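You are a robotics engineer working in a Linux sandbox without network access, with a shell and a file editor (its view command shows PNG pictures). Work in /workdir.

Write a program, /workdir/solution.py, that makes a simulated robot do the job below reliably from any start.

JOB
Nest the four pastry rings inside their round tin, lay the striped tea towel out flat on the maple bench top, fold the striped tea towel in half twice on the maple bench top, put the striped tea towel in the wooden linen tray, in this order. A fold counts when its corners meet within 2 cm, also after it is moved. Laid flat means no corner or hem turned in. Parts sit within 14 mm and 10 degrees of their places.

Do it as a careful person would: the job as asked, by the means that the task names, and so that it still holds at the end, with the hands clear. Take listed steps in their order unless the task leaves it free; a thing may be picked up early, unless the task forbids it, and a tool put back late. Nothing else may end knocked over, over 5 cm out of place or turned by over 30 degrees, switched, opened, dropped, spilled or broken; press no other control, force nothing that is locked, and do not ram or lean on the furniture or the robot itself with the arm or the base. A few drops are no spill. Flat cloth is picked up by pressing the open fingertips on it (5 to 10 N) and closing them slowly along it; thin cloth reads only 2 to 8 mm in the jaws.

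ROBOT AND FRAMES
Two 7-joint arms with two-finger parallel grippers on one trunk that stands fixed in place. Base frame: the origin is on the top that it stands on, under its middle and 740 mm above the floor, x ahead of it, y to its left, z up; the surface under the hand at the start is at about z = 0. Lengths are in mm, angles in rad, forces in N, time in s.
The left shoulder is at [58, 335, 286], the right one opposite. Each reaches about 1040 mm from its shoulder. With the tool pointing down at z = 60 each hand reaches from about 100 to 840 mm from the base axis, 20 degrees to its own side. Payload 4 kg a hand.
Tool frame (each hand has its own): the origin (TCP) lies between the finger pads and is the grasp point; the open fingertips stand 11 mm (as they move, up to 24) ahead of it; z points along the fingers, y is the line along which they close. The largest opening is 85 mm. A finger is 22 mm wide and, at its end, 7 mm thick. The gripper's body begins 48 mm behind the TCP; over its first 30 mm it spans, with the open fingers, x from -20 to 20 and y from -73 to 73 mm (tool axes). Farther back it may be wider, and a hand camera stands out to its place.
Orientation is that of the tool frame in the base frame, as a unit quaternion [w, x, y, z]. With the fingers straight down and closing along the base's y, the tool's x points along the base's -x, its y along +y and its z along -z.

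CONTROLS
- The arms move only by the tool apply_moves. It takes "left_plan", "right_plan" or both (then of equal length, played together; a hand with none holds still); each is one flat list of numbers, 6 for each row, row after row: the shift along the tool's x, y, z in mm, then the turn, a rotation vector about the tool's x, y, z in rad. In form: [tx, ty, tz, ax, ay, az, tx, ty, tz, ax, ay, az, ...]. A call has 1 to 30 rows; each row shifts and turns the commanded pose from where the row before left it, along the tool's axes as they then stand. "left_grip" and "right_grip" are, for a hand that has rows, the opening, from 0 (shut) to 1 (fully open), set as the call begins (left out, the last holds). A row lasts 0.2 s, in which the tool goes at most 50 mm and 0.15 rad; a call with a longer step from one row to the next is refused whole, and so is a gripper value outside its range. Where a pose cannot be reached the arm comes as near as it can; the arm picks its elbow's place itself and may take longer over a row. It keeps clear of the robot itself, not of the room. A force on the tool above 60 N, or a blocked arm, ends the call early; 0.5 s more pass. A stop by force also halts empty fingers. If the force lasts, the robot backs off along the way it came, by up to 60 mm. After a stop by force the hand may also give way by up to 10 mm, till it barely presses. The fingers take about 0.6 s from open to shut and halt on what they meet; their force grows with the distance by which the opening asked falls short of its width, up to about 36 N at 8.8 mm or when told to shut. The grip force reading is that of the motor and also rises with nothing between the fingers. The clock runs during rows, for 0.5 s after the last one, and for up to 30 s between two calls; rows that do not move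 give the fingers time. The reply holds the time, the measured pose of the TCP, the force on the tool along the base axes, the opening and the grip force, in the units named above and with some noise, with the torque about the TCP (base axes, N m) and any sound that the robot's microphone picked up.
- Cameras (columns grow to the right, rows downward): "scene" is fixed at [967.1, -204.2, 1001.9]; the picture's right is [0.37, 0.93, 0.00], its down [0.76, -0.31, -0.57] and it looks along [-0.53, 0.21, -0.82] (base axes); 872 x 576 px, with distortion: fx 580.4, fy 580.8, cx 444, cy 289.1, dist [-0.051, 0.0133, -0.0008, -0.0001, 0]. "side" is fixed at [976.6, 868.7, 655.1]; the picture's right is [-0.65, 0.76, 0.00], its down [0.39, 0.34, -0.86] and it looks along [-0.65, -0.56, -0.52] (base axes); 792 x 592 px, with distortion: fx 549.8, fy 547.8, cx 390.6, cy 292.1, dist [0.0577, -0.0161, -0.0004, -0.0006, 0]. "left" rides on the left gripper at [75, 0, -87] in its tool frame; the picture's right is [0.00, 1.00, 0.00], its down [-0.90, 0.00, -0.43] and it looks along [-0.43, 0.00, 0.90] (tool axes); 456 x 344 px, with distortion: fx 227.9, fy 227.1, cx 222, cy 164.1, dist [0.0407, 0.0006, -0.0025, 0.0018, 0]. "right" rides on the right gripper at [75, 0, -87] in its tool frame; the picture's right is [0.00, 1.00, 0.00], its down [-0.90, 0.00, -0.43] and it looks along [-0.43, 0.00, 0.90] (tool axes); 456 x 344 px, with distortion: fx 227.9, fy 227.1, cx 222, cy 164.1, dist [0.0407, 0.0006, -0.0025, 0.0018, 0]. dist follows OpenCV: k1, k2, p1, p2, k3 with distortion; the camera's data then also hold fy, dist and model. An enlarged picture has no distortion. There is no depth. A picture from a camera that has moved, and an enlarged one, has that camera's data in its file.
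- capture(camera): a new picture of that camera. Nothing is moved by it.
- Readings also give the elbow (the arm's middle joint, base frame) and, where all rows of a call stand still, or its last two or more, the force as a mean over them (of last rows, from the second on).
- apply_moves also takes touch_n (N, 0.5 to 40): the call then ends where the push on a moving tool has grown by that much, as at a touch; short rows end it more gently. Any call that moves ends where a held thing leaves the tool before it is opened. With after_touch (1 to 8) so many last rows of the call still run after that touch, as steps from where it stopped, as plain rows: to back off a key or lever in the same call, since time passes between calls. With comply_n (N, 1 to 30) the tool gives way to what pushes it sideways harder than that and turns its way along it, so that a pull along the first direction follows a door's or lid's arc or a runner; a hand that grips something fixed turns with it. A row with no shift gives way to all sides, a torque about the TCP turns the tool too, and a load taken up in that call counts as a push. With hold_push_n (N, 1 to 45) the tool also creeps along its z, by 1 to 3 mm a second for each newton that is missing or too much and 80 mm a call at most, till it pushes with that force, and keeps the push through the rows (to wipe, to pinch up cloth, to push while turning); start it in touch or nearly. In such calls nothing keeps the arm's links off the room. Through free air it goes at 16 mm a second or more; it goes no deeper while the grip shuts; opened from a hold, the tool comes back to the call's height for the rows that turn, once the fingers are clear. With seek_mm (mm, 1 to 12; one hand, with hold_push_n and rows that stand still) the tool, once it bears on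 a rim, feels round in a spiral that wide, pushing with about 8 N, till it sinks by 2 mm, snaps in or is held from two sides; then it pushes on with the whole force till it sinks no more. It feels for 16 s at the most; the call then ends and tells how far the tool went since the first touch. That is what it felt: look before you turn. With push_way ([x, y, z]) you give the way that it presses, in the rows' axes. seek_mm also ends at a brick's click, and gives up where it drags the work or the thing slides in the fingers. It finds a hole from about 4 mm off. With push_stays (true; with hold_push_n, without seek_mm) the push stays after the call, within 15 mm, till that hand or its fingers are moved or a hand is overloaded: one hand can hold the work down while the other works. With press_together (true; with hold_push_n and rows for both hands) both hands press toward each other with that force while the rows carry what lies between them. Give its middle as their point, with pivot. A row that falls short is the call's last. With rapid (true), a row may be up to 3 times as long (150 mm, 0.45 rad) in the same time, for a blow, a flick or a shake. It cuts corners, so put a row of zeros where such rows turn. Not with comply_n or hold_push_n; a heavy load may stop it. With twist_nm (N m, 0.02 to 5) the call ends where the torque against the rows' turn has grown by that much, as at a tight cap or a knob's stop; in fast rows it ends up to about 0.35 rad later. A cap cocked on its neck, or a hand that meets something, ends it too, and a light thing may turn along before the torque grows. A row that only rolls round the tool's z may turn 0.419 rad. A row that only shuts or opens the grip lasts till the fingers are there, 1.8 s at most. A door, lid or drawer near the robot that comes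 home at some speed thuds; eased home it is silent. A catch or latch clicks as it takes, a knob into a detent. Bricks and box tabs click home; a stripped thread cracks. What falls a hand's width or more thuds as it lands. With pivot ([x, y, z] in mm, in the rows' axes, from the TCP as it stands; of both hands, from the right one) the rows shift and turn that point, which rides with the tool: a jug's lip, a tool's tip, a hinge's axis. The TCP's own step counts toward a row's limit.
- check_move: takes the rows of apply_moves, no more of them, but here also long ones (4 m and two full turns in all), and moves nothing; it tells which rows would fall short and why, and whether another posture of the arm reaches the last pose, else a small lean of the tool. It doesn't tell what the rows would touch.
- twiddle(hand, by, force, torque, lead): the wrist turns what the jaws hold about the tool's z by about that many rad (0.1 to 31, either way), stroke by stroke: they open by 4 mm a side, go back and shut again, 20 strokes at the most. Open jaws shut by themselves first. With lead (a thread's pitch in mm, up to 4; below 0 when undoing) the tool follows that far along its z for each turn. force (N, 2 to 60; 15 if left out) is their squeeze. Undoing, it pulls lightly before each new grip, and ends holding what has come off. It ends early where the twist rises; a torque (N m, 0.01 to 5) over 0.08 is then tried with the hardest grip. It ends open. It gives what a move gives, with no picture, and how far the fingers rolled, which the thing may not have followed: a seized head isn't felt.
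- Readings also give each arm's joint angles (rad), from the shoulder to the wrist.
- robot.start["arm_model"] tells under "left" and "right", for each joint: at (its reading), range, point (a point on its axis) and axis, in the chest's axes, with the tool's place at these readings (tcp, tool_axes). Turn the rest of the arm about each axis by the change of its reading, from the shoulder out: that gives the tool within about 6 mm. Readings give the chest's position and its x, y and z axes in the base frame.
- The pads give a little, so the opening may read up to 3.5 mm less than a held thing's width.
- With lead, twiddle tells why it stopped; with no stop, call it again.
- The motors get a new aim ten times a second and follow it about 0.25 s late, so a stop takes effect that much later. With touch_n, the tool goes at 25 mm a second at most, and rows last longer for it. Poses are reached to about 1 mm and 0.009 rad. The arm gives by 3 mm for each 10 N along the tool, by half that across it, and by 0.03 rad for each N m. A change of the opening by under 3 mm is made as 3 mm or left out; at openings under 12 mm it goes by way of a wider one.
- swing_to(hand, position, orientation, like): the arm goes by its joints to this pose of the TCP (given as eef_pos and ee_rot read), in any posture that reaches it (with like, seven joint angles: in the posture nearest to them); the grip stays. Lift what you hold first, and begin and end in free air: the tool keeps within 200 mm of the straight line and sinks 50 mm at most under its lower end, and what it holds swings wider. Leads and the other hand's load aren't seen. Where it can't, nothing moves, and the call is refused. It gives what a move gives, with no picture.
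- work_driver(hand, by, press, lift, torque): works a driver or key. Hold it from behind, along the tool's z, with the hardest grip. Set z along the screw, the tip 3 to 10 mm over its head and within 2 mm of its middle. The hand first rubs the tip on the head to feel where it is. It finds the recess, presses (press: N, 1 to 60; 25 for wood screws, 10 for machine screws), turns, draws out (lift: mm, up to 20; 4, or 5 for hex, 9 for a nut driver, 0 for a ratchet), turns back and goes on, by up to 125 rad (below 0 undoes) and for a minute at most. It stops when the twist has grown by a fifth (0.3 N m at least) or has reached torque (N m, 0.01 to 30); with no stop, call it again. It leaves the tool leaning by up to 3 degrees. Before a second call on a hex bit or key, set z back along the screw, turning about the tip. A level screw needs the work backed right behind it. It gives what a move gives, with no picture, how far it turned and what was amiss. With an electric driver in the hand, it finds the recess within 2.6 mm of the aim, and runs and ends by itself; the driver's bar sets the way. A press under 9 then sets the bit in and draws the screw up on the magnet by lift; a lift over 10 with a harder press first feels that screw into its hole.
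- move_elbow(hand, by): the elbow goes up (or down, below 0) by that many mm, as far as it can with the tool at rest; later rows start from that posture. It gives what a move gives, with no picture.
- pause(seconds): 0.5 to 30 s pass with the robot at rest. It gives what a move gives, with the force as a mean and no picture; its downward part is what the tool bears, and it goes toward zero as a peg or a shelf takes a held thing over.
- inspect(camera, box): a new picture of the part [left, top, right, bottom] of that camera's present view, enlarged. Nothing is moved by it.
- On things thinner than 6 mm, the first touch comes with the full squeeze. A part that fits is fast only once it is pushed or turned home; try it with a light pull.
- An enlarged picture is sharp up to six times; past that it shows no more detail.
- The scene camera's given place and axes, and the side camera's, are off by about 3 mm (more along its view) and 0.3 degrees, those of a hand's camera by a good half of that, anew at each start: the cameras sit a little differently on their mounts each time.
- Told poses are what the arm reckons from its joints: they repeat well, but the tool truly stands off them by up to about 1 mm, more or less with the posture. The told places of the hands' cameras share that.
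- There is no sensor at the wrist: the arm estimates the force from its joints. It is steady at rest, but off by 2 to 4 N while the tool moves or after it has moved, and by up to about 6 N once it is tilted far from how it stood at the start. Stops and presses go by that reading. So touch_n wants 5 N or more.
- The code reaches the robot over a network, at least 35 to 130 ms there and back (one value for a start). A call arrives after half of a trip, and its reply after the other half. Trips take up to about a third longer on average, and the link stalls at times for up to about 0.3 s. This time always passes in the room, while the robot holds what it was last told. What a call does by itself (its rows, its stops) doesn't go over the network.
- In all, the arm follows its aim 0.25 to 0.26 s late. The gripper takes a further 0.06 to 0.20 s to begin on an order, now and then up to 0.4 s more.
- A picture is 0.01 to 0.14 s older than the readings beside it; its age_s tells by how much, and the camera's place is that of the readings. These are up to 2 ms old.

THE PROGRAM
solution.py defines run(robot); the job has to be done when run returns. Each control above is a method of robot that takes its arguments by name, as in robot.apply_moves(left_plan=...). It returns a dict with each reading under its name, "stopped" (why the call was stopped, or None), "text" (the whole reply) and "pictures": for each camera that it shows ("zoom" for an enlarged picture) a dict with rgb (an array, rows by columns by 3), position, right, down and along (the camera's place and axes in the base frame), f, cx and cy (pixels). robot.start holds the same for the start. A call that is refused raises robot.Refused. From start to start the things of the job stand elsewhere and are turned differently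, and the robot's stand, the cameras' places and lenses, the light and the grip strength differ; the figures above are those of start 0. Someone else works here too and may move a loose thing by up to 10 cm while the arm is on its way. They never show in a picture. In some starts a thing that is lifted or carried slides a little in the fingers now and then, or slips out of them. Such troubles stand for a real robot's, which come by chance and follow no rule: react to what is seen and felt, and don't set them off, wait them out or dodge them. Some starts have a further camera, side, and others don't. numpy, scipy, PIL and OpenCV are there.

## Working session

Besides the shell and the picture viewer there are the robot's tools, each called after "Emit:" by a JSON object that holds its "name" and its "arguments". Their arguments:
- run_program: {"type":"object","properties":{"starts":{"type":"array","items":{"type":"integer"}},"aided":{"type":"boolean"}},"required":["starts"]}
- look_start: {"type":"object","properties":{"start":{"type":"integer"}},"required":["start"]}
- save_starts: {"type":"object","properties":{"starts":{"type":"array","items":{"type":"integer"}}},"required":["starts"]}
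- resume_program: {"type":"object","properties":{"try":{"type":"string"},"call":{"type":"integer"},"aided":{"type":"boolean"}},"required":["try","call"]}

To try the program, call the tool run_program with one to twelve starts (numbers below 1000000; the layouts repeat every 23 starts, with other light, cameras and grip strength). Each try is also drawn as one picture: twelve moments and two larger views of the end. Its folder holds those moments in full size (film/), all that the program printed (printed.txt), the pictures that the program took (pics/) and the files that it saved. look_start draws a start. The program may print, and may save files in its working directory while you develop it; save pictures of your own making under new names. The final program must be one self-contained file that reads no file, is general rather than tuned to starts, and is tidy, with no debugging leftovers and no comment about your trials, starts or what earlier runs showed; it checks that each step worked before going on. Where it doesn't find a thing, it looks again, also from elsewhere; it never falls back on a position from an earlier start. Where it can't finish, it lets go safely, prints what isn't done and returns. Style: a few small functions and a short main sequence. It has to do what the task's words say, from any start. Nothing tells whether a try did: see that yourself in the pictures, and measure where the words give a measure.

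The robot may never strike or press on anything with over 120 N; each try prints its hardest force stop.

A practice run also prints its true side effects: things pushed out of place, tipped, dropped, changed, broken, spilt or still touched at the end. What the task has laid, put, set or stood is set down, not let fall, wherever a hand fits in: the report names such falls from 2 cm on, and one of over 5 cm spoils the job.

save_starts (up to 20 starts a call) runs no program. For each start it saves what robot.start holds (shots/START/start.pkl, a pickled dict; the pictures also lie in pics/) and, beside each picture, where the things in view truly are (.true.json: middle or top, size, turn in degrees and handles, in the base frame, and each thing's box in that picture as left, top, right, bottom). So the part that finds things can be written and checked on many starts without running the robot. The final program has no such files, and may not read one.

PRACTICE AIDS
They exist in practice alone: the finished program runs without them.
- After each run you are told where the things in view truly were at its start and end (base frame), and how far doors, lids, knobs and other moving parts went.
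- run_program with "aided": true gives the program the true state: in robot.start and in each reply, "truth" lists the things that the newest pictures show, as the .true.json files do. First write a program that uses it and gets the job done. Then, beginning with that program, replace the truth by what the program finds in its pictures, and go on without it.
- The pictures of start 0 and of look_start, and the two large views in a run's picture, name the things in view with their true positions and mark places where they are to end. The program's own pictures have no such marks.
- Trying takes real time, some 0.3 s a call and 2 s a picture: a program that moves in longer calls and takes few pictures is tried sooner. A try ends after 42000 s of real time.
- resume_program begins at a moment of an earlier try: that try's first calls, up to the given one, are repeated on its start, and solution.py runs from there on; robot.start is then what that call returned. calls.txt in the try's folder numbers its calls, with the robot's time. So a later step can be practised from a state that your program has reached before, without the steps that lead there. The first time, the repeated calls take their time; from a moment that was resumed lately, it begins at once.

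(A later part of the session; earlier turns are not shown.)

```bash
cd /workdir; cat src/27_cloth.py src/20_vision.py src/90_debug.py; cat mk.sh; cat dev/xlib.py dev/hooks.py dev/q6.py; ls dev; nproc
```

```text
Cloth = namedtuple("Cloth", "plan mask outline")
Sheet = namedtuple("Sheet", "corners hems missing")  # from the far left corner and the left hem on, anticlockwise


def find_cloth(picture, z):
    plan = Plan([picture], (110, -620), (BENCH_FRONT, 560), z, 1.5)
    mask = towel_mask(plan)
    if mask.sum() * plan.step ** 2 < 4000:
        return None
    contour = max(cv2.findContours(mask.astype(np.uint8), cv2.RETR_EXTERNAL, cv2.CHAIN_APPROX_NONE)[0], key=len)[:, 0]
    return Cloth(plan, mask, plan.points[contour[:, 1], contour[:, 0]])


def cloth_area(cloth):
    return cloth.mask.sum() * cloth.plan.step ** 2


def cloth_near(cloth, at, radius):
    points = cloth.plan.points[cloth.mask]
    return points[norm(points - at) < radius]


def cloth_tip(cloth, score):
    """The outline's point with the highest score, and the direction from it into the cloth."""
    tip = cloth.outline[np.argmax(score)]
    return tip, unit(cloth_near(cloth, tip, 60).mean(0) - tip)


def free_corner(cloth, y):
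    """The point of a heap, in easy reach of the left hand, that sticks out farthest and is most like a square corner."""
    filled = cv2.filter2D(cloth.mask.astype(np.float32), -1, disc(30 / cloth.plan.step).astype(np.float32))
    share = cloth.plan.read(filled, cloth.outline) / disc(30 / cloth.plan.step).sum()
    awkward = (np.abs(norm(cloth.outline - SHOULDERS["left"][:2]) - 480) > 240) | (cloth.outline[:, 0] > BENCH_FRONT - 4)
    awkward |= np.abs(cloth.outline[:, 1] - y) > TOWEL_LONG / 2 + 40
    out = norm(cloth.outline - cloth.plan.points[cloth.mask].mean(0))
    return cloth_tip(cloth, out - 300 * np.abs(share - 0.25) - 200 * awkward)


def hem_line(outline, a, b, first, last):
    """A point on, and the direction of, the outline along the given stretch of the way from a to b."""
    along, aside = ((outline - a) @ np.array([unit(b - a), across(unit(b - a))]).T).T
    points = outline[(along > first) & (along < last) & (np.abs(aside) < 50)]
    if len(points) < 8:
        return a, unit(b - a)
    line = cv2.fitLine(points.astype(np.float32), cv2.DIST_L1, 0, 0.01, 0.01).ravel().astype(float)
    return line[2:], line[:2]


def crossing(one, other):
    return one[0] + one[1] * ((other[0] - one[0]) @ across(other[1])) / (one[1] @ across(other[1]) + 1e-9)


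def fit_sheet(cloth):
    """Cloth as a four-sided sheet: where its hems would meet, their middles, and how much of each corner is missing."""
    outline = cloth.outline
    angle = (np.radians(cv2.minAreaRect(outline.astype(np.float32))[2]) + np.pi / 4) % (np.pi / 2) - np.pi / 4
    corners = [outline[np.argmax(outline @ heading(angle + np.pi / 4 + k * np.pi / 2))] for k in range(4)]
    for _ in range(2):
        corners = [crossing(*(hem_line(outline, a, b, 25, 0.45 * norm(b - a)) for b in (corners[k - 1], corners[k - 3])))
                   for k, a in enumerate(corners)]
    hems = [crossing(hem_line(outline, a, b, 0.35 * norm(b - a), 0.65 * norm(b - a)), ((a + b) / 2, across(unit(b - a))))
            for a, b in zip(corners, corners[1:] + corners)]
    return Sheet(np.array(corners), np.array(hems), np.array([norm(outline - corner).min() for corner in corners]))


def side_lengths(sheet):
    return norm(sheet.corners - sheet.hems) + norm(np.roll(sheet.corners, -1, 0) - sheet.hems)


def stripe_direction(cloth, at, radius):
    """The way the stripes run around a place."""
    blue = cv2.GaussianBlur(cloth.plan.masks["blue"].astype(np.float32), (0, 0), 2)
    slopes = np.stack(np.gradient(blue), -1)[norm(cloth.plan.points - at) < radius]
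    return np.linalg.eigh(slopes.T @ slopes)[1][:, 0]


# ---------------------------------------------------------------- pictures

def project(picture, points):
    rays = np.asarray(points, float) - picture["position"]
    depth = np.maximum(rays @ picture["along"], 1.0)
    x, y = rays @ picture["right"] / depth, rays @ picture["down"] / depth
    if "dist" in picture:
        k1, k2, p1, p2, k3 = picture["dist"]
        r = np.minimum(x * x + y * y, 2.0)
        gain = 1 + r * (k1 + r * (k2 + r * k3))
        x, y = x * gain + 2 * p1 * x * y + p2 * (r + 2 * x * x), y * gain + p1 * (r + 2 * y * y) + 2 * p2 * x * y
    return np.stack([picture["cx"] + picture["f"] * x, picture["cy"] + picture.get("fy", picture["f"]) * y], -1)


def sample(image, pixels, beyond=0.0):
    return ndimage.map_coordinates(image.astype(np.float32, copy=False), [pixels[..., 1], pixels[..., 0]],
                                   output=float, order=1, cval=beyond)


def disc(radius):
    size = 2 * int(round(radius)) + 1
    return cv2.getStructuringElement(cv2.MORPH_ELLIPSE, (size, size))


def morph(mask, operation, radius):
    return cv2.morphologyEx(mask.astype(np.uint8), operation, disc(radius)) > 0


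def largest(mask):
    labels, count = ndimage.label(mask)
    return labels == 1 + np.argmax(np.bincount(labels.ravel())[1:]) if count else mask


def edge_distance(mask):
    """Signed distance in pixels from a mask's edge; below 0 inside it."""
    out, inside = (cv2.distanceTransform(m.astype(np.uint8), cv2.DIST_L2, 5) for m in (~mask, mask))
    return np.where(mask, 0.5 - inside, out - 0.5).clip(-1e3, 1e3)


def tints(rgb, wood):
    """Brightness, red against green and green against blue, as logarithms relative to the bench's wood."""
    logs = np.log(cv2.GaussianBlur(rgb.astype(np.float32), (0, 0), 0.8) / wood + 0.04)
    return logs.mean(-1), logs[..., 0] - logs[..., 1], logs[..., 1] - logs[..., 2]


def colours(rgb, wood):
    _, red, yellow = tints(rgb, wood)
    masks = {"red": red > 0.35,
             "yellow": (yellow > 0.45) & (np.abs(red) < 0.25),
             "green": (red < -0.22) & (yellow > -0.06),
             "blue": yellow < -0.5}
    painted = np.any(list(masks.values()), 0)
    masks["grey"] = (red + yellow < -0.28) & ~painted
    masks["thing"] = masks["grey"] | painted
    return masks


class Plan:
    """What pictures show of a level plane, seen from straight above: rows run along x, columns along y."""

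    def __init__(self, pictures, low, high, z=0.0, step=2.0):
        self.low, self.step = np.array(low, float), step
        self.points = np.stack(np.meshgrid(*(np.arange(a, b, step) for a, b in zip(low, high)), indexing="ij"), -1)
        self.rgb = np.ones(self.points.shape[:2] + (3,), np.float32)
        self.seen = np.zeros(self.points.shape[:2], bool)
        for picture in pictures:
            pixels = project(picture, at_height(self.points, z)).astype(np.float32)
            fresh = (sample(picture["clear"], pixels) > 0.99) & ~self.seen
            rgb = cv2.remap(picture["rgb"], pixels, None, cv2.INTER_LINEAR) / picture["wood"]
            self.rgb[fresh] = rgb[fresh]
            self.seen |= fresh
        self.masks = colours(self.rgb, 1.0)

    def read(self, image, points, beyond=0.0):
        return sample(image, (np.asarray(points)[..., :2] - self.low)[..., ::-1] / self.step, beyond)

    def peak(self, score):
        return self.points[np.unravel_index(np.argmax(score), score.shape)]

    def morph(self, mask, operation, radius):
        return morph(mask, operation, radius / self.step)


def fit_rect(plan, feature, size, near, far):
    """The rectangle along whose outline the feature falls most from `near` inside to `far` outside."""
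    def bands(at, angle):
        return [rect_outline(Rect(at, angle, np.add(size, 2 * grow)), 80) for grow in (-near, far)]

    reach = int(norm(size) / 2 / plan.step) + 10
    found = []
    for angle in np.radians(np.arange(-90, 90, 2)):
        kernel = np.zeros((2 * reach + 1,) * 2, np.float32)
        for band, sign in zip(bands(np.zeros(2), angle), (1, -1)):
            np.add.at(kernel, tuple(np.round(band / plan.step + reach).astype(int).T), sign / len(band))
        score = cv2.filter2D(feature, -1, kernel, borderType=cv2.BORDER_CONSTANT)
        found.append((score.max(), angle, plan.peak(score)))
    score, angle, at = max(found, key=lambda f: f[0])
    return Rect(at, angle, size), score




# ================= development only
import builtins, functools, pickle, time, traceback
_log = open('log.txt', 'w'); _S = {'n': 0, 'pics': []}
def _fmt(v):
    if isinstance(v, Round): return f"R({np.round(v.at,1).tolist()} t{np.degrees(tilt(v.axis)):.0f})"
    if isinstance(v, Pose): return f"P({np.round(v.at).tolist()})"
    if isinstance(v, Rect): return f"Rect({np.round(v.at).tolist()} {np.degrees(v.angle):.1f} {np.round(v.size).tolist()})"
    if isinstance(v, np.ndarray): return str(np.round(v, 1).tolist()) if v.size < 17 else f'arr{v.shape}'
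    if isinstance(v, dict): return 'pic' if 'rgb' in v else '{' + ','.join(f'{k}:{_fmt(x)}' for k, x in v.items()) + '}'
    if isinstance(v, (list, tuple)): return '[' + ','.join(map(_fmt, v[:8])) + ']'
    if isinstance(v, (float, np.floating)): return f'{v:.2f}'
    if isinstance(v, (Bot, Plan)): return ''
    return str(v)
def log(*a): builtins.print(f"[{_S['n']}|{_S.get('t',0):.0f}]", *map(_fmt, a), file=_log, flush=True)
def print(*a): log("PRINT", *a)
def _truth(name):
    for o in _S.get('truth', []):
        if name in o['name'] and 'centre' in o:
            if 'own_corners' in o: return {k: v for k, v in o.items() if k not in ('box', 'name', 'corners', 'centre')}
            return o['centre'], o['tilt']
class _Spy:
    def __init__(s, r):
        s.r = r; s.start = r.start; s.Refused = r.Refused
        if len(s.start.get('pictures') or {}) < 3:
            reps = {c: r.capture(camera=c) for c in ('left', 'right', 'scene')}
            s.start = dict(r.start if 'left_eef_pos' in r.start else r.pause(seconds=0.5), pictures={c: p['pictures'][c] for c, p in reps.items()}, truth=reps['scene'].get('truth'))
    def __getattr__(s, name):
        def call(**kw):
            rep = getattr(s.r, name)(**kw); _S['n'] += 1
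            if 't' in rep: _S['t'] = rep['t']
            if rep.get('truth'): _S['truth'] = rep['truth']
            extra = [l for l in rep['text'].split('\n') if not l.startswith(('left_', 'right_', 'chest', 't:', 'stops so far', 'left joints', 'right joints'))]
            if name == 'apply_moves':
                log('   mv', *[f"{h[0]}{np.round(rep[h+'_eef_pos']).astype(int).tolist()} F{np.round(rep[h+'_ft_force']).astype(int).tolist()} w{rep[h+'_grip_width']}/{rep[h+'_grasp_force']} j{np.round(rep[h+'_joint angles'][:3],1).tolist()}".replace(', ', ',') for h in HANDS if h + '_plan' in kw], len(kw.get('left_plan', kw.get('right_plan'))) // 6, *extra)
            elif name not in ('capture', 'inspect'): log('   ', name, *extra)
            return rep
        return call
def _trace(name, truth=None):
    f = globals().get(name)
    if f is None: return
    @functools.wraps(f)
    def g(*a, **k):
        if truth is None: log('>', name, *a)
        try: r = f(*a, **k)
        except Trouble as e: log('! ', name, str(e)); raise
        if truth is not None or r is not None: log('<', name, r, *([] if not truth else ['TRUE', _truth(truth(a))]))
        return r
    globals()[name] = g
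_look = Bot.look
def _look2(s, camera, around=None):
    p = _look(s, camera, around)
    pickle.dump(dict(p, clear=p['clear'].astype(np.uint8), camera=camera, truth=_S.get('truth')), open(f"p{_S['n']:03d}.pkl", 'wb')); return p
Bot.look = _look2
for _n in ('survey_rings', 'level_tin', 'stand_up', 'nest_ring', 'let_go_of_ring', 'set_down'): _trace(_n)
_trace('fit_tin', lambda a: 'round tin'); _trace('fit_ring', lambda a: a[1] + ' pastry'); _trace('ring_in_tin', lambda a: a[2] + ' pastry'); _trace('mount_error', 0); _trace('slid_down', 0); _trace('fit_level_tin', lambda a: 'round tin'); _trace('lower_into_tin')
_run = run
def run(robot):
    t0 = time.time()
    try: _run(_Spy(robot))
    except Exception: log(traceback.format_exc()); builtins.print(traceback.format_exc().strip().split('\n')[-1][:120])
    log('real', time.time() - t0)
#!/bin/bash
cd /workdir; if [ "$1" = final ]; then cat src/[1-8]*.py > solution.py; else cat src/[1-9]*.py "$@" > solution.py; fi; python3 -m py_compile solution.py; date

# ---- experiment helpers
_T = []
def tt():
    t = _truth('tea towel') or {'own_corners': np.zeros((4, 3)), 'lies_open': 0, 'top_z': 0}; return np.array(t['own_corners']), t
def _c(a): return str(np.round(a).astype(int).tolist()).replace(' ', '')
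def state(bot, tag=''):
    bot.robot.capture(camera='scene'); c, t = tt()
    log('STATE', tag, f"open {t['lies_open']} top {t['top_z']:.0f} pairs {norm(c[0] - c[1]):.0f},{norm(c[2] - c[3]):.0f} all {max(norm(a - b) for a in c for b in c):.0f}", _c(c)); return c
def snap(bot, cam, centre, w, h, label='', px=300):
    now = bot.camera_now(cam); d = (np.array(centre) - now['position']) @ now['along']
    p = project(now, np.array([centre], float))[0]; size = np.array(bot.robot.start['pictures'][cam]['rgb'].shape[1::-1]); half = np.array([w, h]) / 2 * now['f'] / d
    p = np.clip(p, half, size - half); box = [int(v) for v in (*np.maximum(p - half, 0), *np.minimum(p + half, size))]
    pic = bot.robot.inspect(camera=cam, box=box)['pictures']['zoom']; im = np.ascontiguousarray(pic['rgb'][..., ::-1])
    if pic['down'][2] > 0.3: im = np.ascontiguousarray(im[::-1, ::-1])
    im = cv2.resize(im, (px, int(px * h / w)), interpolation=cv2.INTER_AREA)
    cv2.putText(im, label, (3, 14), 0, 0.45, (0, 0, 255), 1); _T.append(im)
def sheet_out(name, cols):
    if not _T: return
    H = max(i.shape[0] for i in _T); W = max(i.shape[1] for i in _T); rows = -(-len(_T) // cols); out = np.zeros((rows * H, cols * W, 3), np.uint8)
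    for k, i in enumerate(_T): out[k // cols * H:k // cols * H + i.shape[0], k % cols * W:k % cols * W + i.shape[1]] = i
    cv2.imwrite(name + '.png', out); _T.clear()
def swing(bot, hand, pose):
    x, y, z, w = Rotation.from_matrix(pose.axes).as_quat().tolist()
    bot.readings = bot.robot.swing_to(hand=hand, position=pose.at.tolist(), orientation=[w, x, y, z])
def side_view(bot, x, y, z=75):
    s = 0.7071
    for ax in (np.array([[0, -s, -s], [-1, 0, 0], [0, s, -s]]).T, np.array([[0, -s, -s], [1, 0, 0], [0, s, -s]]).T):
        if np.linalg.det(ax) > 0: break
    bot.grip({'right': 85})
    swing(bot, 'right', Pose(np.array([x, y, 220.]), ax))
    p = bot.pose('right'); bot.send({'right': [Pose(p.at + (np.array([x, y, z]) - p.at) * t, p.axes) for t in np.linspace(0, 1, 6)]})

V = {}
_find_cloth = find_cloth
def find_cloth(picture, z):
    cl = _find_cloth(picture, z)
    try:
        c, t = tt(); s = fit_sheet(cl)
        gap = max(norm(a - b) for a in c for b in c)
        log('SEEN', f"open {t['lies_open']} top {t['top_z']:.0f} area {cloth_area(cl) / TOWEL_LONG / TOWEL_SHORT:.2f} miss {_c(s.missing)} len {_c(side_lengths(s))} pairs {norm(c[0] - c[1]):.0f},{norm(c[2] - c[3]):.0f} all {gap:.0f}", 'T', _c(c), 'S', _c(s.corners))
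    except Exception as e: log('SEEN ?', repr(e))
    return cl
_sal = shut_and_lift
def shut_and_lift(bot, hands, kind):
    n = _S['n']; r = _sal(bot, hands, kind)
    log('PINCH', *[f"{h[0]}{bot.opening(h)}/{bot.readings[h + '_grasp_force']:.0f}" for h in hands], 'jam' * ((_S['n'] - n - 2) // 2))
    return r
_carry = carry
def carry(bot, hold, way, step=48, rest=0, lean=None):
    _carry(bot, hold, way, step, rest, lean)
    if V.get('lay') and V.get('aided'): state(bot, 'hang' if rest else 'laid')
_lay_doubled = lay_doubled
def lay_doubled(*a, **k):
    V['lay'] = 1
    try: _lay_doubled(*a, **k)
    finally: V['lay'] = 0
def _step(name):
    f = globals()[name]
    def g(*a, **k):
        log('STEP', name + (str(a[2]) if name == 'smooth_corner' else a[1][0].upper() if name == 'trail' else '')); r = f(*a, **k)
        if name == 'stretch': log('span', r)
        if name == 'spread_towel': log('STAGE flat')
        if name == 'nest_rings': log('STAGE room')
        if name == 'lay_in_tray': log('STAGE tray', [o['centre'] for o in _S.get('truth', []) if 'centre' in o and ('towel' in o['name'] or 'tray' in o['name'])])
        return r
    globals()[name] = g
for _n in ('nest_rings', 'spread_towel', 'trail', 'take_long_hem', 'lay_inward', 'lay_outward', 'draw_into_place', 'smooth_corner', 'fold_across', 'fold_along', 'move_folded', 'slide_tray', 'slide_cloth', 'stretch', 'set_cloth_down', 'lay_in_tray'): _step(_n)
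_trace('measure_wooden', lambda a: 'linen tray' if a[1] == 'right' else 'drying')

PATIENCE = 800
_step('take_middle_line')
V['aided'] = 1
args.py
cam.py
crop.py
cz.py
e1.py
e2.py
e3.py
e4.py
f1.py
f2.py
go.sh
hooks.py
k.py
keys.py
last.sh
lastn.sh
lay.py
lib.py
mock.py
mont.py
off.py
p1.py
p2.py
p3.py
p4.py
p5.py
pc.py
ph.py
q1.py
q2.py
q3.py
q4.py
q5.py
q6.py
r1.py
r2.py
r3.py
r4.py
r5.py
r6.py
r7.py
r8.py
s1.py
s2.py
s3.py
s4.py
s5.py
s6.py
s7.py
s8.py
s9.py
sum.py
sum2.py
sum3.py
sum4.py
sum5.py
sum6.py
sum7.py
sum8.py
sum9.py
t1.py
tm.py
trailpics.py
u1.py
u2.py
u3.py
v1.py
w.py
wood.py
wood2.py
x1.py
x_collect.py
xlib.py
y1.py
y2.py
2
```

```bash
cd /workdir; cat dev/y1.py dev/y2.py dev/sum7.py dev/sum8.py dev/lastn.sh dev/wood2.py dev/tm.py; cat src/25_finders.py
```

```text
def rel(bot, tag, v=None, pic=None):
    bot.robot.capture(camera='scene'); c, t = tt(); q = c[V['order']]; o = q[:, :2] - q[1:3, :2].mean(0)
    if v is None: log('STATE', tag, _c(q), 'w', bot.opening('left'), bot.opening('right')); return
    log('STATE', tag, 'v', _c(o @ v), 'u', _c(o @ across(v)), 'z', _c(q[:, 2]), 'all', f'{max(norm(a - b) for a in c for b in c):.0f}', 'at', _c(q[1:3].mean(0)), 'top', t['top_z'], 'w', bot.opening('left'), bot.opening('right'))
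def shot(bot, hand, tag, w=130, h=100): snap(bot, hand, at_height(tips_of(bot.pose(hand), bot.opening(hand)), min(12, 0) + max(tips_of(bot.pose(hand), bot.opening(hand))[2], 8)), w, h, tag, 300)
def find_order(bot, sheet):
    bot.robot.capture(camera='scene'); c, t = tt(); far = np.argsort(-c[:, 0]); f, n = far[:2], far[2:]
    V['order'] = ORDERS.get(bot.n) or [f[np.argmax(c[f, 2])], f[np.argmin(c[f, 2])], n[np.argmin(c[n, 2])], n[np.argmax(c[n, 2])]]
ORDERS = {}
def free_tent(bot, spots, height, kind, left=SHEET_PINCH):
    (crease, yaw), (hems, _) = spots["left"], spots["right"]
    if all(pinch(bot, {"left": spots["left"]}, k) for k in (left, CORNER_PINCHES[1])): raise Trouble("no crease")
    shot(bot, 'left', f"L {bot.opening('left')}")
    slope = np.arcsin(height / norm(crease - hems))
    bot.follow({"left": [fingertips("left", hems + (crease - hems) * np.cos(slope), height, yaw)], "right": [fingertips("right", hems + (0, -40), 150, yaw - np.pi, kind.opening)]}, 30, grips={'right': kind.opening})
    bot.move('right', fingertips("right", hems, 45, yaw - np.pi, kind.opening)); snap(bot, 'right', at_height(hems, 8), 170, 130, f'tent {height}', 300); rel(bot, 'tent')
    bot.move('right', fingertips("right", hems, 15, yaw - np.pi, kind.opening, level_lean('right', hems, yaw))); bot.grip({'right': kind.opening}, 7, hold_push_n=kind.force); shot(bot, 'right', 'pressed')
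    bad = gather(bot, ['right'], kind); shot(bot, 'right', f"R {bot.opening('right')}", 90, 70); rel(bot, 'gathered')
    if bad: raise Trouble('no hems')
def fold2(bot, grasp, insets=(10, 14), flip=True, slant=1.05):
    sheet = fit_sheet(see_towel(bot, "left", (FLAT_X, 105), 480, (400, 340), 5)); y = sheet.hems.mean(0)[1]
    find_order(bot, sheet); rel(bot, 'doubled')
    middle, length, way = np.array([290, y + 10]), TOWEL_SHORT / 2, heading(-0.17)
    crease, hem = sheet.hems[[0, 2]]; at, hold = hold_along(crease, hem, insets)
    grasp(bot, spots_of(hold, at))
    if flip: hold['right'] = (hold['right'][0], hold['right'][1] - np.pi)
    carry(bot, hold, [(at, length + 20, 0)], 20, 3); rel(bot, 'hang', heading(0)); V['at'] = middle
    if V.get('stop'): return
    V['aided'] = 0; lay_doubled(bot, hold, length, middle + way * (length / 2 - 10), way, bearing(across(way)) - bearing(crease - hem), slant=slant); rel(bot, 'FOLDED', -way)
def _run(robot):
    bot = resumed(robot); V['stop'] = 1
    h, k = {124: (70, Pinch(80, 8, 3, 9)), 125: (50, Pinch(56, 8, 3, 9)), 127: (90, Pinch(80, 8, 3, 9))}[bot.n]
    try: fold2(bot, lambda b, s: free_tent(b, s, h, k))
    except Trouble as t: print(t)
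    finally: sheet_out('exp', 4)

def t_step(bot):
    tray = Bench(bot).bring_tray(); sheet = fit_sheet(see_towel(bot, "left", V['at'], 350, (280, 360), 7))
    inward = across(unit(sheet.corners[0] - sheet.corners[3])); rel(bot, 'before', inward)
    at, hold, inward = take_crease(bot, sheet); rel(bot, 'pinched', inward); shot(bot, 'right', 'pinched', 130, 100)
    way = -rect_axes(tray)[1]; v = -way
    turn, rim = bearing(way) - bearing(-inward), tray.at - way * (TRAY_SIZE[1] - TRAY_WALL) / 2
    bend, start = crossing((at, inward), (rim, way)), rim - 55 * way
    carry(bot, hold, [((1 - t) ** 2 * at + 2 * t * (1 - t) * bend + t ** 2 * start, 20, turn * t) for t in np.linspace(0.2, 1, 5)], 20); rel(bot, 'turned', v)
    carry(bot, hold, [(rim + ahead * way, z, turn) for ahead, z in ((-25, 46), (25, 46), (60, 34))], 20); rel(bot, 'rim', v)
    carry(bot, hold, [(rim + 110 * way, 24, turn), (tray.at + (FOLDED_HANG - 9 - TOWEL_SHORT / 4) * way, TRAY_FLOOR + 9, turn)], 20); rel(bot, 'laid', v); shot(bot, 'right', 'laid', 130, 100)
    bot.grip(dict.fromkeys(HANDS, 40)); rel(bot, 'opened', v); shot(bot, 'right', 'opened', 130, 100)
    release(bot, hold); rel(bot, 'released', v); snap(bot, 'right', at_height(tips_of(bot.pose('right')), 10), 200, 150, 'released', 300)
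def _run(robot):
    global HEMS_STILL, HEMS_PINCH
    bot = resumed(robot)
    HEMS_STILL, HEMS_PINCH = {127: (1, Pinch(44, 10, 3.2, 6.5)), 124: (0, Pinch(42, 10, 3.2, 6.5))}[bot.n]
    def grasp(b, s): take_middle_line(b, s); shot(b, 'right', f"R {b.opening('right')}")
    try: fold2(bot, grasp, (10, 11), flip=False); t_step(bot)
    except Trouble as t: print(t)
    finally: sheet_out('exp', 5)
import sys,glob,re,ast,numpy as np
for run in sys.argv[1:]:
  for d in sorted(glob.glob(f'/workdir/runs/{run}_start*'),key=lambda s:int(s.split('start')[1])):
    out=[];stage=None;last=''
    for l in open(d+'/log.txt'):
        m=re.search(r'STEP (\w+)',l)
        if m:
            stage=m.group(1)
            k={'lay_outward':'O','lay_inward':'I','take_long_hem':'H','draw_into_place':'D','set_cloth_down':'down','slide_cloth':'','trailL':'tL','trailR':'tR','fold_across':'|F1','take_middle_line':'|F2','move_folded':'|T'}.get(stage,'')
            if stage.startswith('smooth'): k='s'+stage[-1]
            if stage=='slide_cloth' and 'D'!=(out or [''])[-1]: k='slide'
            if k: out.append(k)
        m=re.search(r'\] span (\d+)',l)
        if m and out and out[-1] in('tL','tR'): out[-1]+=m.group(1)
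        if 'PINCH' in l and stage in('take_middle_line','move_folded'): out.append(re.sub(r'/\d+|0 | calls',' ',l.split('PINCH')[1]).strip().replace('  ',' ').replace('ridge ','R'))
        if 'STATE hang' in l:
            c=np.array(ast.literal_eval(l[l.index('[['):]));
            if stage!='fold_across': out.append(str((c[:,2]-c[:,2].min()).tolist()).replace(' ',''))
        if 'STATE laid' in l: out.append('->'+re.search(r'pairs (\S+)',l).group(1)+('' if stage=='fold_across' else '/'+re.search(r'all (\S+)',l).group(1)))
        if 'SEEN' in l and stage in('fold_along','move_folded','slide_cloth') and ' all ' in l and int(re.search(r'all (\S+)',l).group(1))<200: out.append('='+re.search(r'all (\S+)',l).group(1))
        if 'SEEN ?' in l: out.append('?')
        if 'PRINT' in l: out.append('!'+l.split('PRINT')[1].replace('Beginning again with the towel:','').replace('the ','').strip()[:42]+'!')
        if 'Error' in l and 'SEEN ?' not in l: out.append(l.strip())
    print(d.split('start')[-1],' '.join(out))
"""corner offsets in the towel's frame (v away from 2nd crease, u away from 1st crease), relative to the mean; order bottom..top"""
import sys,glob,re,ast,numpy as np
for run in sys.argv[1:]:
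  for d in sorted(glob.glob(f'/workdir/runs/{run}_start*'),key=lambda s:int(s.split('start')[1])):
    stage=None;last=None;order=None
    for l in open(d+'/log.txt'):
        m=re.search(r'STEP (\w+)',l)
        if m:
            stage=m.group(1)
            if stage=='fold_across':
                k=[np.argmin(np.linalg.norm(last[0][:,:2]-p,axis=1)) for p in last[1]]; order=[k[3],k[0],k[1],k[2]]
        if ' SEEN ' in l and ' T [[' in l:
            c=np.array(ast.literal_eval(re.search(r' T (\S+)',l).group(1)),float); s=np.array(ast.literal_eval(re.search(r' S (\S+)',l).group(1)),float); last=(c,s)
            if stage=='fold_across':
                q=c[order]; print(d.split('start')[-1],'F1 far v,u,z',*[f'{x:.0f}' for x in (q[0]-q[1])*[1,-1,1]],'| near',*[f'{x:.0f}' for x in (q[3]-q[2])*[-1,-1,1]],order)
            elif stage in('fold_along','move_folded','slide_cloth') and order and np.ptp(c,axis=0).max()<90:
                q=c[order]; k=np.argmin(np.linalg.norm(s-q[:,:2].mean(0),axis=1)); e=[s[k]-s[k-1],s[k]-s[k-3]]; e.sort(key=np.linalg.norm); v,u=[x/np.linalg.norm(x) for x in e]
                o=q[:,:2]-q[1:3,:2].mean(0); f=lambda a:str(np.round(a).astype(int).tolist()).replace(' ','')
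                print('   ',stage[:6],'v',f(o@v),'u',f(o@u),'z',f(q[:,2]-q[:,2].min()),'3D',round(max(np.linalg.norm(a-b) for a in q for b in q)),'2D',round(max(np.linalg.norm((a-b)[:2]) for a in q for b in q)))
#!/bin/bash
cd /workdir; date; ds=$(ls -d runs/*/ | tail -${1:-1}); for d in $ds; do echo $d; grep -E "STATE|TRIAL|PRINT|Trouble:|Error|PINCH" $d/log.txt | cut -c1-200; done
python3 -c "
import cv2,numpy as np,sys
ims=[cv2.imread(d+'exp.png') for d in sys.argv[1:]]; ims=[i for i in ims if i is not None]
if ims: w=max(i.shape[1] for i in ims); cv2.imwrite('v/exp.png',np.vstack([np.pad(i,((0,0),(0,w-i.shape[1]),(0,0))) for i in ims]))" $ds
"""wood2.py run... -> dev/w.py with wood colours and mount errors of those tries, keyed by the scene camera"""
import sys,pickle,glob,re
T={}
for pat in sys.argv[1:]:
  for d in glob.glob(f'/workdir/runs/{pat}*'):
    w={}
    for f in sorted(glob.glob(d+'/p*.pkl')):
        p=pickle.load(open(f,'rb')); w.setdefault(p['camera'],[round(float(v),1) for v in p['wood']])
        if p['camera']=='scene': key=int(abs(sum(p['position']))*10)
        if len(w)==3: break
    m=[eval(re.findall(r'\[[^\[]*\]$',l.strip())[0]) for l in open(d+'/log.txt') if '< mount_error' in l]
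    T[key]=(int(d.split('start')[1]),w,m)
open('/workdir/dev/w.py','w').write(f"""TRIES = {T}
def resumed(robot):
    n, w, m = TRIES[min(TRIES, key=lambda k: abs(k - abs(sum(robot.start['pictures']['scene']['position'])) * 10))]
    bot = Bot(robot); bot.wood = {{k: np.float32(v) for k, v in w.items()}}; bot.mounts = dict(zip(HANDS, np.array(m))); bot.n = n; V['aided'] = 1; return bot
""")
print(sorted(T))
"""montage of logged pictures: tm.py out cols width run:n,n,n run:n ..."""
import sys,os; sys.path.insert(0,'/workdir/dev')
from off import *
def towel_truth(p):
    for o in p.get('truth') or []:
        if 'own_corners' in o: return np.array(o['own_corners'])
def show(run,n,w,mark=True):
    p=L(run,n); im=bgr(p); s=w/im.shape[1]
    im=cv2.resize(im,None,fx=s,fy=s,interpolation=cv2.INTER_AREA)
    c=towel_truth(p)
    if c is not None and mark:
        for i,u in enumerate(project(p,c)*s):
            u=tuple(np.clip(u,-999,2999).astype(int).tolist()); cv2.circle(im,u,2,(0,0,255),-1); cv2.putText(im,str(i),(u[0]+4,u[1]-4),0,0.45,(0,0,255),1)
    cv2.putText(im,f"{run.split('start')[1]}:{n}",(3,14),0,0.5,(0,255,255),1)
    return im
if __name__=='__main__':
    out,cols,w=sys.argv[1],int(sys.argv[2]),int(sys.argv[3]); ims=[]
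    for a in sys.argv[4:]:
        run,ns=a.split(':')
        if ns in('scene','left','right','all'):
            ns=[int(f[1:-4]) for f in sorted(os.listdir('/workdir/runs/'+run)) if f.endswith('.pkl') and int(f[1:-4])>5 and ns in('all',L(run,int(f[1:-4]))['camera'])]
        else: ns=[int(n) for n in ns.split(',')]
        ims+=[show(run,n,w) for n in ns]
    mont(ims,cols,'/workdir/v/'+out+'.png')
def find_wooden(plan, tint, size, contrast):
    """A wooden rectangle on the bench, told from it by a tint that is higher by about `contrast`."""
    wood = plan.seen & ~plan.morph(plan.masks["thing"], cv2.MORPH_DILATE, 4) & (plan.points[..., 0] < BENCH_FRONT)
    feature = np.where(wood, np.clip(tint / contrast, -0.5, 1.5) - 0.5, 0).astype(np.float32)
    rect, score = fit_rect(plan, feature, size, 4, 5)
    return rect if score > 0.3 else None


def find_board(pictures):
    plan = Plan(pictures, (120, 100), (620, 800), BOARD_HEIGHT)
    _, red, yellow = tints(plan.rgb, 1.0)
    return find_wooden(plan, red + yellow, BOARD_SIZE, 0.12)


def find_tray(pictures):
    plan = Plan(pictures, (40, -620), (620, 160), TRAY_HEIGHT)
    return find_wooden(plan, tints(plan.rgb, 1.0)[1], TRAY_SIZE, 0.1)


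def find_tin(plan):
    """The middle of the one round patch of the tin's size that has grey in it and wood around it."""
    def share(mask, inner, outer):
        span = np.arange(-outer, outer + 1, plan.step)
        radius = np.hypot(*np.meshgrid(span, span))
        kernel = ((radius >= inner) & (radius <= outer)).astype(np.float32)
        return cv2.filter2D(mask.astype(np.float32), -1, kernel / kernel.sum(), borderType=cv2.BORDER_CONSTANT)

    thing, grey = plan.masks["thing"], plan.masks["grey"]
    thing = thing | (ndimage.binary_fill_holes(thing) & (tints(plan.rgb, 1.0)[0] < -0.7))
    score = (share(thing, 0, 34) + np.minimum(share(grey, 0, 36), 0.2) - share(grey, 42, 50)
             - 0.3 * share(thing, 38, 46))
    return plan.peak(score) if score.max() > 0.72 else None


def towel_mask(plan, tin=None):
    """The largest patch of white and blue on the bench."""
    cloth = (plan.masks["grey"] | plan.masks["blue"]) & plan.seen
    if tin is not None:
        cloth &= norm(plan.points - tin[:2]) > TIN_DIAMETER / 2 + 10
    labels, count = ndimage.label(plan.morph(cloth, cv2.MORPH_OPEN, 4))
    if not count:
        return np.zeros_like(cloth)
    blue, white = (ndimage.sum(plan.masks[c], labels, range(1, count + 1)) for c in ("blue", "grey"))
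    body = labels == 1 + np.argmax(np.minimum(3 * blue, white))
    return ndimage.binary_fill_holes(cloth & plan.morph(body, cv2.MORPH_DILATE, 6))


def find_ring(plan, colour, towel):
    """The rough middle of a ring; the towel's stripes don't count as the blue one."""
    mask = plan.masks[colour] & plan.seen & (plan.points[..., 0] < BENCH_FRONT + 20)
    if colour == "blue":
        white = plan.morph(plan.masks["grey"] & towel, cv2.MORPH_OPEN, 4)
        mask &= ~plan.morph(white, cv2.MORPH_DILATE, 14)
    radius = RINGS[colour] / 2
    amount = cv2.filter2D(mask.astype(np.float32), -1, disc((radius + 8) / plan.step).astype(np.float32))
    if amount.max() * plan.step ** 2 < 5 * radius:
        return None
    near = plan.points[mask & (norm(plan.points - plan.peak(amount)) < radius + 14)]
    return np.array(cv2.minEnclosingCircle(near.astype(np.float32))[0])


def hull_mask(shape, pixels):
    mask = np.zeros(shape, np.uint8)
    if len(pixels) > 2:
        cv2.fillConvexPoly(mask, cv2.convexHull(np.round(np.clip(pixels, -3e3, 3e3) * 16).astype(np.int32)), 1, shift=4)
    return mask > 0


def ring_outline(picture, ring, diameter):
    """The points of a ring that bound its silhouette in a picture."""
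    camera = picture["position"]
    axis = ring.axis if ring.axis @ (camera - ring.at) > 0 else -ring.axis
    ends = [ring.at + side * axis * RING_HEIGHT / 2 for side in (1, -1)]
    near, far = (circle(end, axis, diameter / 2 - 0.3) for end in ends)
    facing = np.sum((near - ends[0]) * (camera - near), -1) > 0
    sides = [np.linspace(near[i], far[i], 8) for i in np.flatnonzero(facing != np.roll(facing, 1))]
    return np.concatenate([near[~facing], far[facing]] + sides)


def tin_outline(picture, tin, diameter):
    return circle(tin.at, tin.axis, diameter / 2 - 1.0, 90)


def outline_field(picture, mask, outline, margin):
    """The outline's points that are in view, and each pixel's distance in mm from the edge of the mask near them."""
    scale = norm(outline.mean(0) - picture["position"]) / picture["f"]
    near = edge_distance(hull_mask(mask.shape, project(picture, outline))) * scale < margin
    body = hull_mask(mask.shape, np.argwhere(morph(mask & near, cv2.MORPH_OPEN, 1))[:, ::-1])
    return picture, outline[sample(picture["clear"], project(picture, outline)) > 0.99], edge_distance(body) * scale


def fit_round(views, found, outline_of, diameter):
    """Shift and lean a round thing until its outline lies on those of the masks; also gives the share that does."""
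    for margin, softness in ((16, 5.0), (10, 2.0), (4, 0.7), (3, 0.7)):
        start, sides = found, turn_onto(UP, found.axis)[:, :2] / 20
        fields = [outline_field(picture, mask, outline_of(picture, start, diameter), margin) for picture, mask in views]

        def misses(change):
            turn = turned(sides @ change[3:])
            gaps = [sample(field, project(picture, start.at + change[:3] + (points - start.at) @ turn.T), 20.0)
                    for picture, points, field in fields]
            return np.concatenate(gaps + [change * softness * [0.05, 0.05, 0.1, 0.1, 0.1]])

        fit = least_squares(misses, np.zeros(5), loss="cauchy", f_scale=softness, max_nfev=20)
        found = Round(start.at + fit.x[:3], turned(sides @ fit.x[3:]) @ start.axis)
    agreement = np.sum(np.exp(-fit.fun[:-5] ** 2 / 2)) / max(len(fit.fun) - 5, 25)
    return Round(found.at, found.axis if found.axis[2] >= 0 else -found.axis), agreement


def ring_view(picture, colour, at):
    """A picture with the towel counted as hiding things, and the mask of a ring near this place."""
    masks, light = colours(picture["rgb"], picture["wood"]), tints(picture["rgb"], picture["wood"])[0]
    millimetre = picture["f"] / norm(at - picture["position"])
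    white = morph(masks["grey"] & (light > -0.45), cv2.MORPH_OPEN, 3 * millimetre)
    towel = morph(morph(white, cv2.MORPH_CLOSE, 14 * millimetre), cv2.MORPH_DILATE, 3 * millimetre)
    mask = masks[colour] | (masks["grey"] & (light < -0.6) & (colour == "blue"))
    return dict(picture, clear=picture["clear"] * ~towel), mask & ~towel


def ring_top(ring):
    return ring.at + ring.axis * RING_HEIGHT / 2


def rim_shine(picture, mask, at):
    """For each pixel, how much it stands out as a thin bright line within a ring's mask, from 0 to 1."""
    millimetre = picture["f"] / norm(at - picture["position"])
    light = tints(picture["rgb"], picture["wood"])[0]
    light = np.where(mask, light, -4).astype(np.float32)
    ridge = cv2.morphologyEx(light, cv2.MORPH_TOPHAT, disc(1.5 * millimetre))
    return picture, cv2.GaussianBlur(ridge.clip(0, 0.4) / 0.4, (0, 0), 0.9 * millimetre)


def shine_on(shines, points):
    return np.concatenate([sample(shine, project(picture, points)) for picture, shine in shines], -1)


def fit_rim(views, ring, diameter):
    """Shift and lean a standing ring until its top edge lies on the bright line in the pictures."""
    shines, sides = [rim_shine(*view, ring.at) for view in views], turn_onto(UP, ring.axis)[:, :2] / 20

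    def changed(change):
        axis = turned(sides @ change[3:]) @ ring.axis
        return Round(ring_top(ring) + change[:3] - axis * RING_HEIGHT / 2, axis)

    def dullness(change):
        trial = changed(change)
        return -np.sqrt(shine_on(shines, circle(ring_top(trial), trial.axis, diameter / 2 - RIM_INSET, 90)) + 0.1).mean()

    return changed(minimize(dullness, np.zeros(5), method="Powell", options={"xtol": 0.01, "ftol": 1e-5}).x)


def fit_ring(pictures, colour, guesses):
    views = [ring_view(picture, colour, guesses[0].at) for picture in pictures]
    fits = [fit_round(views, guess, ring_outline, RINGS[colour]) for guess in guesses]
    ring, agreement = max(fits, key=lambda fit: fit[1])
    if agreement < 0.6:
        return None
    return fit_rim(views, ring, RINGS[colour]) if tilt(ring.axis) < 0.8 else ring


def ring_in_tin(pictures, tin, colour):
    """A ring as it stands upright on the tin's floor, if it does."""
    top = tin.at + (TIN_FLOOR - TIN_HEIGHT + RING_HEIGHT) * UP
    shines = [rim_shine(picture, colours(picture["rgb"], picture["wood"])[colour], top) for picture in pictures]
    span = np.arange(-1, 1.01, 0.025) * (TIN_DIAMETER - RINGS[colour]) / 2
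    tops = top + at_height(np.array(list(product(span, span))), 0)
    shine = shine_on(shines, tops[:, None] + circle(0 * UP, UP, RINGS[colour] / 2 - RIM_INSET))
    best = np.argmax(np.sqrt(shine + 0.1).mean(-1))
    return Round(tops[best] - RING_HEIGHT / 2 * UP, UP) if np.mean(shine[best] > 0.12) > 0.8 else None


def slid_down(picture, colour, ring):
    """How far a held ring hangs below where it should be, by the near edge of its lower end."""
    foot, radius = ring.at - ring.axis * RING_HEIGHT / 2, RINGS[colour] / 2 - 0.9
    edge = circle(foot, ring.axis, radius)
    edge = edge[(edge - foot) @ unit(at_height(picture["position"] - foot, 0)) > 0.7 * radius]
    field, drops = edge_distance(colours(picture["rgb"], picture["wood"])[colour]), np.arange(-3, 14, 0.5)
    misses = np.abs(np.median(sample(field, project(picture, edge - drops[:, None, None] * UP), 99), -1))
    return drops[np.argmin(misses)] if misses.min() < 2 else 0.0


def fit_tin(pictures, guess):
    """The empty tin, level or not."""
    views = [(picture, colours(picture["rgb"], picture["wood"])["thing"]) for picture in pictures]
    tin, agreement = fit_round(views, guess, tin_outline, TIN_DIAMETER)
    return tin if agreement > 0.6 else None


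def fit_level_tin(picture, near):
    """A level tin by the step in colour at its outer edge, which shows also where it mirrors the rings."""
    layers = tints(picture["rgb"], picture["wood"])
    for reach in (12, 1.5):
        span = np.linspace(-reach, reach, 25)
        middles = near + at_height(np.array(list(product(span, span))), 0)
        inside, outside = (project(picture, middles[:, None] + circle(0 * UP, UP, TIN_DIAMETER / 2 + grow))
                           for grow in (-1.7, 0.3))
        step = sum(np.abs(sample(layer, inside) - sample(layer, outside)) for layer in layers)
        wood = np.abs(sample(layers[1], outside)) + np.abs(sample(layers[2], outside)) < 0.3
        score = (np.minimum(step, 0.4) / 0.4 * wood).mean(-1)
        near = middles[np.argmax(score)]
    return Round(near, UP) if score.max() > 0.5 else None


def ring_guesses(xy):
    """A ring standing or lying at about this place."""
    axes = [UP] + [at_height(heading(a), 0) for a in np.arange(4) * np.pi / 4]
    return [Round(at_height(xy, 20), axis) for axis in axes]
```

```bash
cd /workdir; ls runs | tr '\n' ' ' | cut -c1-3000; echo; cat dev/v1.py | head -70; ls runs/064*/; grep -E "STATE|PINCH" runs/06[34]*/log.txt | cut -d: -f2- | cut -c1-170
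```

```text
003_start0 004_start8 005_start8 006_start11 006_start15 006_start21 006_start3 006_start7 006_start9 007_start0 007_start1 007_start11 007_start14 007_start15 007_start16 007_start18 007_start2 007_start22 007_start3 007_start5 007_start7 008_start0 008_start14 008_start15 008_start7 009_start0 009_start14 009_start15 009_start7 010_start0 010_start11 010_start13 010_start14 010_start16 010_start17 010_start18 010_start2 010_start22 010_start5 010_start6 010_start7 011_start14 011_start15 011_start16 011_start5 011_start6 011_start7 012_start14 012_start15 012_start2 012_start5 012_start6 012_start7 013_start0 013_start12 013_start16 013_start3 013_start5 014_start0 014_start12 014_start13 014_start16 014_start19 014_start21 014_start3 014_start5 014_start8 014_start9 015_start0 016_start0 017_start0 017_start10 017_start12 017_start13 017_start16 017_start17 017_start20 017_start3 017_start5 018_start5 019_start0 019_start1 019_start10 019_start11 019_start12 019_start13 019_start16 019_start17 019_start3 019_start4 019_start8 019_start9 020_start11 020_start12 020_start16 020_start18 020_start19 020_start2 020_start20 020_start21 020_start22 020_start3 020_start4 020_start6 021_start21 022_start11 023_start0 023_start1 023_start10 023_start13 023_start14 023_start15 023_start17 023_start4 023_start5 023_start7 023_start8 023_start9 024_start21 025_start11 025_start12 025_start15 025_start16 025_start18 025_start19 025_start2 025_start20 025_start21 025_start22 025_start3 025_start6 026_start22 027_start22 028_start18 029_start0 029_start1 029_start16 029_start18 029_start19 029_start21 029_start22 029_start3 029_start4 029_start5 029_start7 029_start9 030_start16 031_start16 032_start16 033_start16 034_start16 035_start16 036_start16 037_start16 038_start16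 039_start16 040_start16 041_start16 042_start16 043_start100 043_start101 043_start102 043_start103 043_start104 043_start105 043_start106 043_start107 043_start108 043_start109 043_start110 043_start111 044_start100 045_start106 046_start100 047_start106 048_start100 049_start112 049_start113 049_start114 049_start115 049_start116 049_start117 049_start118 049_start119 049_start120 049_start121 049_start122 049_start123 050_start112 051_start112 052_start112 053_start112 054_start124 054_start125 054_start126 054_start127 054_start128 054_start129 054_start130 054_start131 055_start127 056_start124 057_start127 058_start124 059_start127 060_start124 061_start127 062_start124 063_start127 064_start124 

import sys; sys.path.insert(0,'/workdir/dev')
from tm import *
np.set_printoptions(precision=0,suppress=True,linewidth=200)
ims=[]
def draw(cl,pts,mid,r=280):
    im=np.clip(cl.plan.rgb*[150,120,85],0,255).astype(np.uint8)[...,::-1].copy(); im[~cl.plan.seen]=0
    px=lambda P:tuple(np.round((np.asarray(P)[:2]-cl.plan.low)/cl.plan.step).astype(int)[::-1].tolist())
    for q in cl.outline: cv2.circle(im,px(q),0,(0,255,0),-1)
    for q,c in pts: cv2.circle(im,px(q),3,c,-1)
    c=px(mid)[0]; w=int(r/cl.plan.step); im=np.pad(im,((0,0),(w,w),(0,0)))
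    return im[::-1,c:c+2*w][:,::-1].copy()
if __name__=='__main__':
  for run,n in [('014_start%d'%s,10) for s in (0,3,5,8,9,12,13,16,19,21)]:
    p=L(run,n); cl=find_cloth(p,2); c=towel_truth(p); t,d=free_corner(cl); print(run,t-c[3,:2],np.degrees(bearing(d)),cloth_area(cl))
    if len(ims)<4: ims.append(draw(cl,[(t,(0,0,255)),(t+42*d,(255,0,255))],t))
  for run,n in [('017_start0',60),('017_start0',85),('017_start16',53),('017_start17',57),('017_start3',60),('017_start5',60),('018_start5',31),('017_start0',100)]:
    p=L(run,n); cl=find_cloth(p,2); c=towel_truth(p); s=fit_sheet(cl); print(run,s.corners.tolist().__repr__()[:0],s.corners.ravel(),'miss',s.missing,'len',side_lengths(s),'area',round(cloth_area(cl)/470/315,3),'T',c[:,:2].ravel(), stripe_direction(cl,s.corners.mean(0),60)*100)
    ims.append(draw(cl,[(q,(0,0,255)) for q in s.corners]+[(q,(255,0,255)) for q in s.hems]+[(q,(0,255,255)) for q in c],s.corners.mean(0)))
  mont(ims,4,'/workdir/v/a.png')
calls.txt
exp.png
film
film.png
log.txt
p002.pkl
p034.pkl
p042.pkl
p044.pkl
pics
printed.txt
solution.py
[4|174] STATE doubled [[559,-6,5],[565,-4,1],[228,-5,1],[228,-5,1]] w 84.70 23.60
[14|188] PINCH l3.4/26 
[24|209] PINCH r3.0/42 
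[4|175] STATE doubled [[559,-10,3],[562,-5,1],[225,-1,1],[224,-10,4]] w 85.10 24.40
[14|188] PINCH l3.6/32 
[24|202] PINCH r3.6/42 
[27|206] STATE hang v [20,7,-7,-23] u [-4,-3,3,-9] z [43,36,36,38] all 44 at [401,-3,36] top 204.00 w 3.60 3.60
[32|216] STATE FOLDED v [-15,-1,1,-4] u [3,2,-2,8] z [1,3,4,8] all 17 at [196,16,4] top 16.00 w 24.40 23.80
[45|238] STATE before v [-15,-1,1,-4] u [3,2,-2,8] z [1,3,4,8] all 17 at [196,16,4] top 16.00 w 85.10 84.80
[61|262] PINCH l12.9/38 r8.2/32 jamjam
[62|262] STATE pinched v [-16,-1,1,-15] u [3,2,-2,7] z [1,3,4,8] all 20 at [192,14,4] top 54.00 w 12.90 8.20
[65|267] STATE turned v [-14,0,0,-16] u [4,2,-2,7] z [1,3,4,8] all 20 at [352,95,4] top 55.00 w 5.60 7.60
[67|269] STATE rim v [-5,0,0,-6] u [0,2,-2,8] z [6,8,10,32] all 27 at [320,-32,9] top 71.00 w 5.60 7.60
[69|270] STATE laid v [-2,0,0,-17] u [0,2,-2,8] z [7,9,11,15] all 21 at [311,-95,10] top 52.00 w 5.60 7.90
[72|273] STATE opened v [-2,0,0,-17] u [1,2,-2,9] z [7,9,11,14] all 21 at [311,-94,10] top 54.00 w 40.90 39.90
[76|275] STATE released v [-2,0,0,-17] u [1,2,-2,9] z [7,9,11,14] all 21 at [311,-94,10] top 30.00 w 40.90 39.90
```

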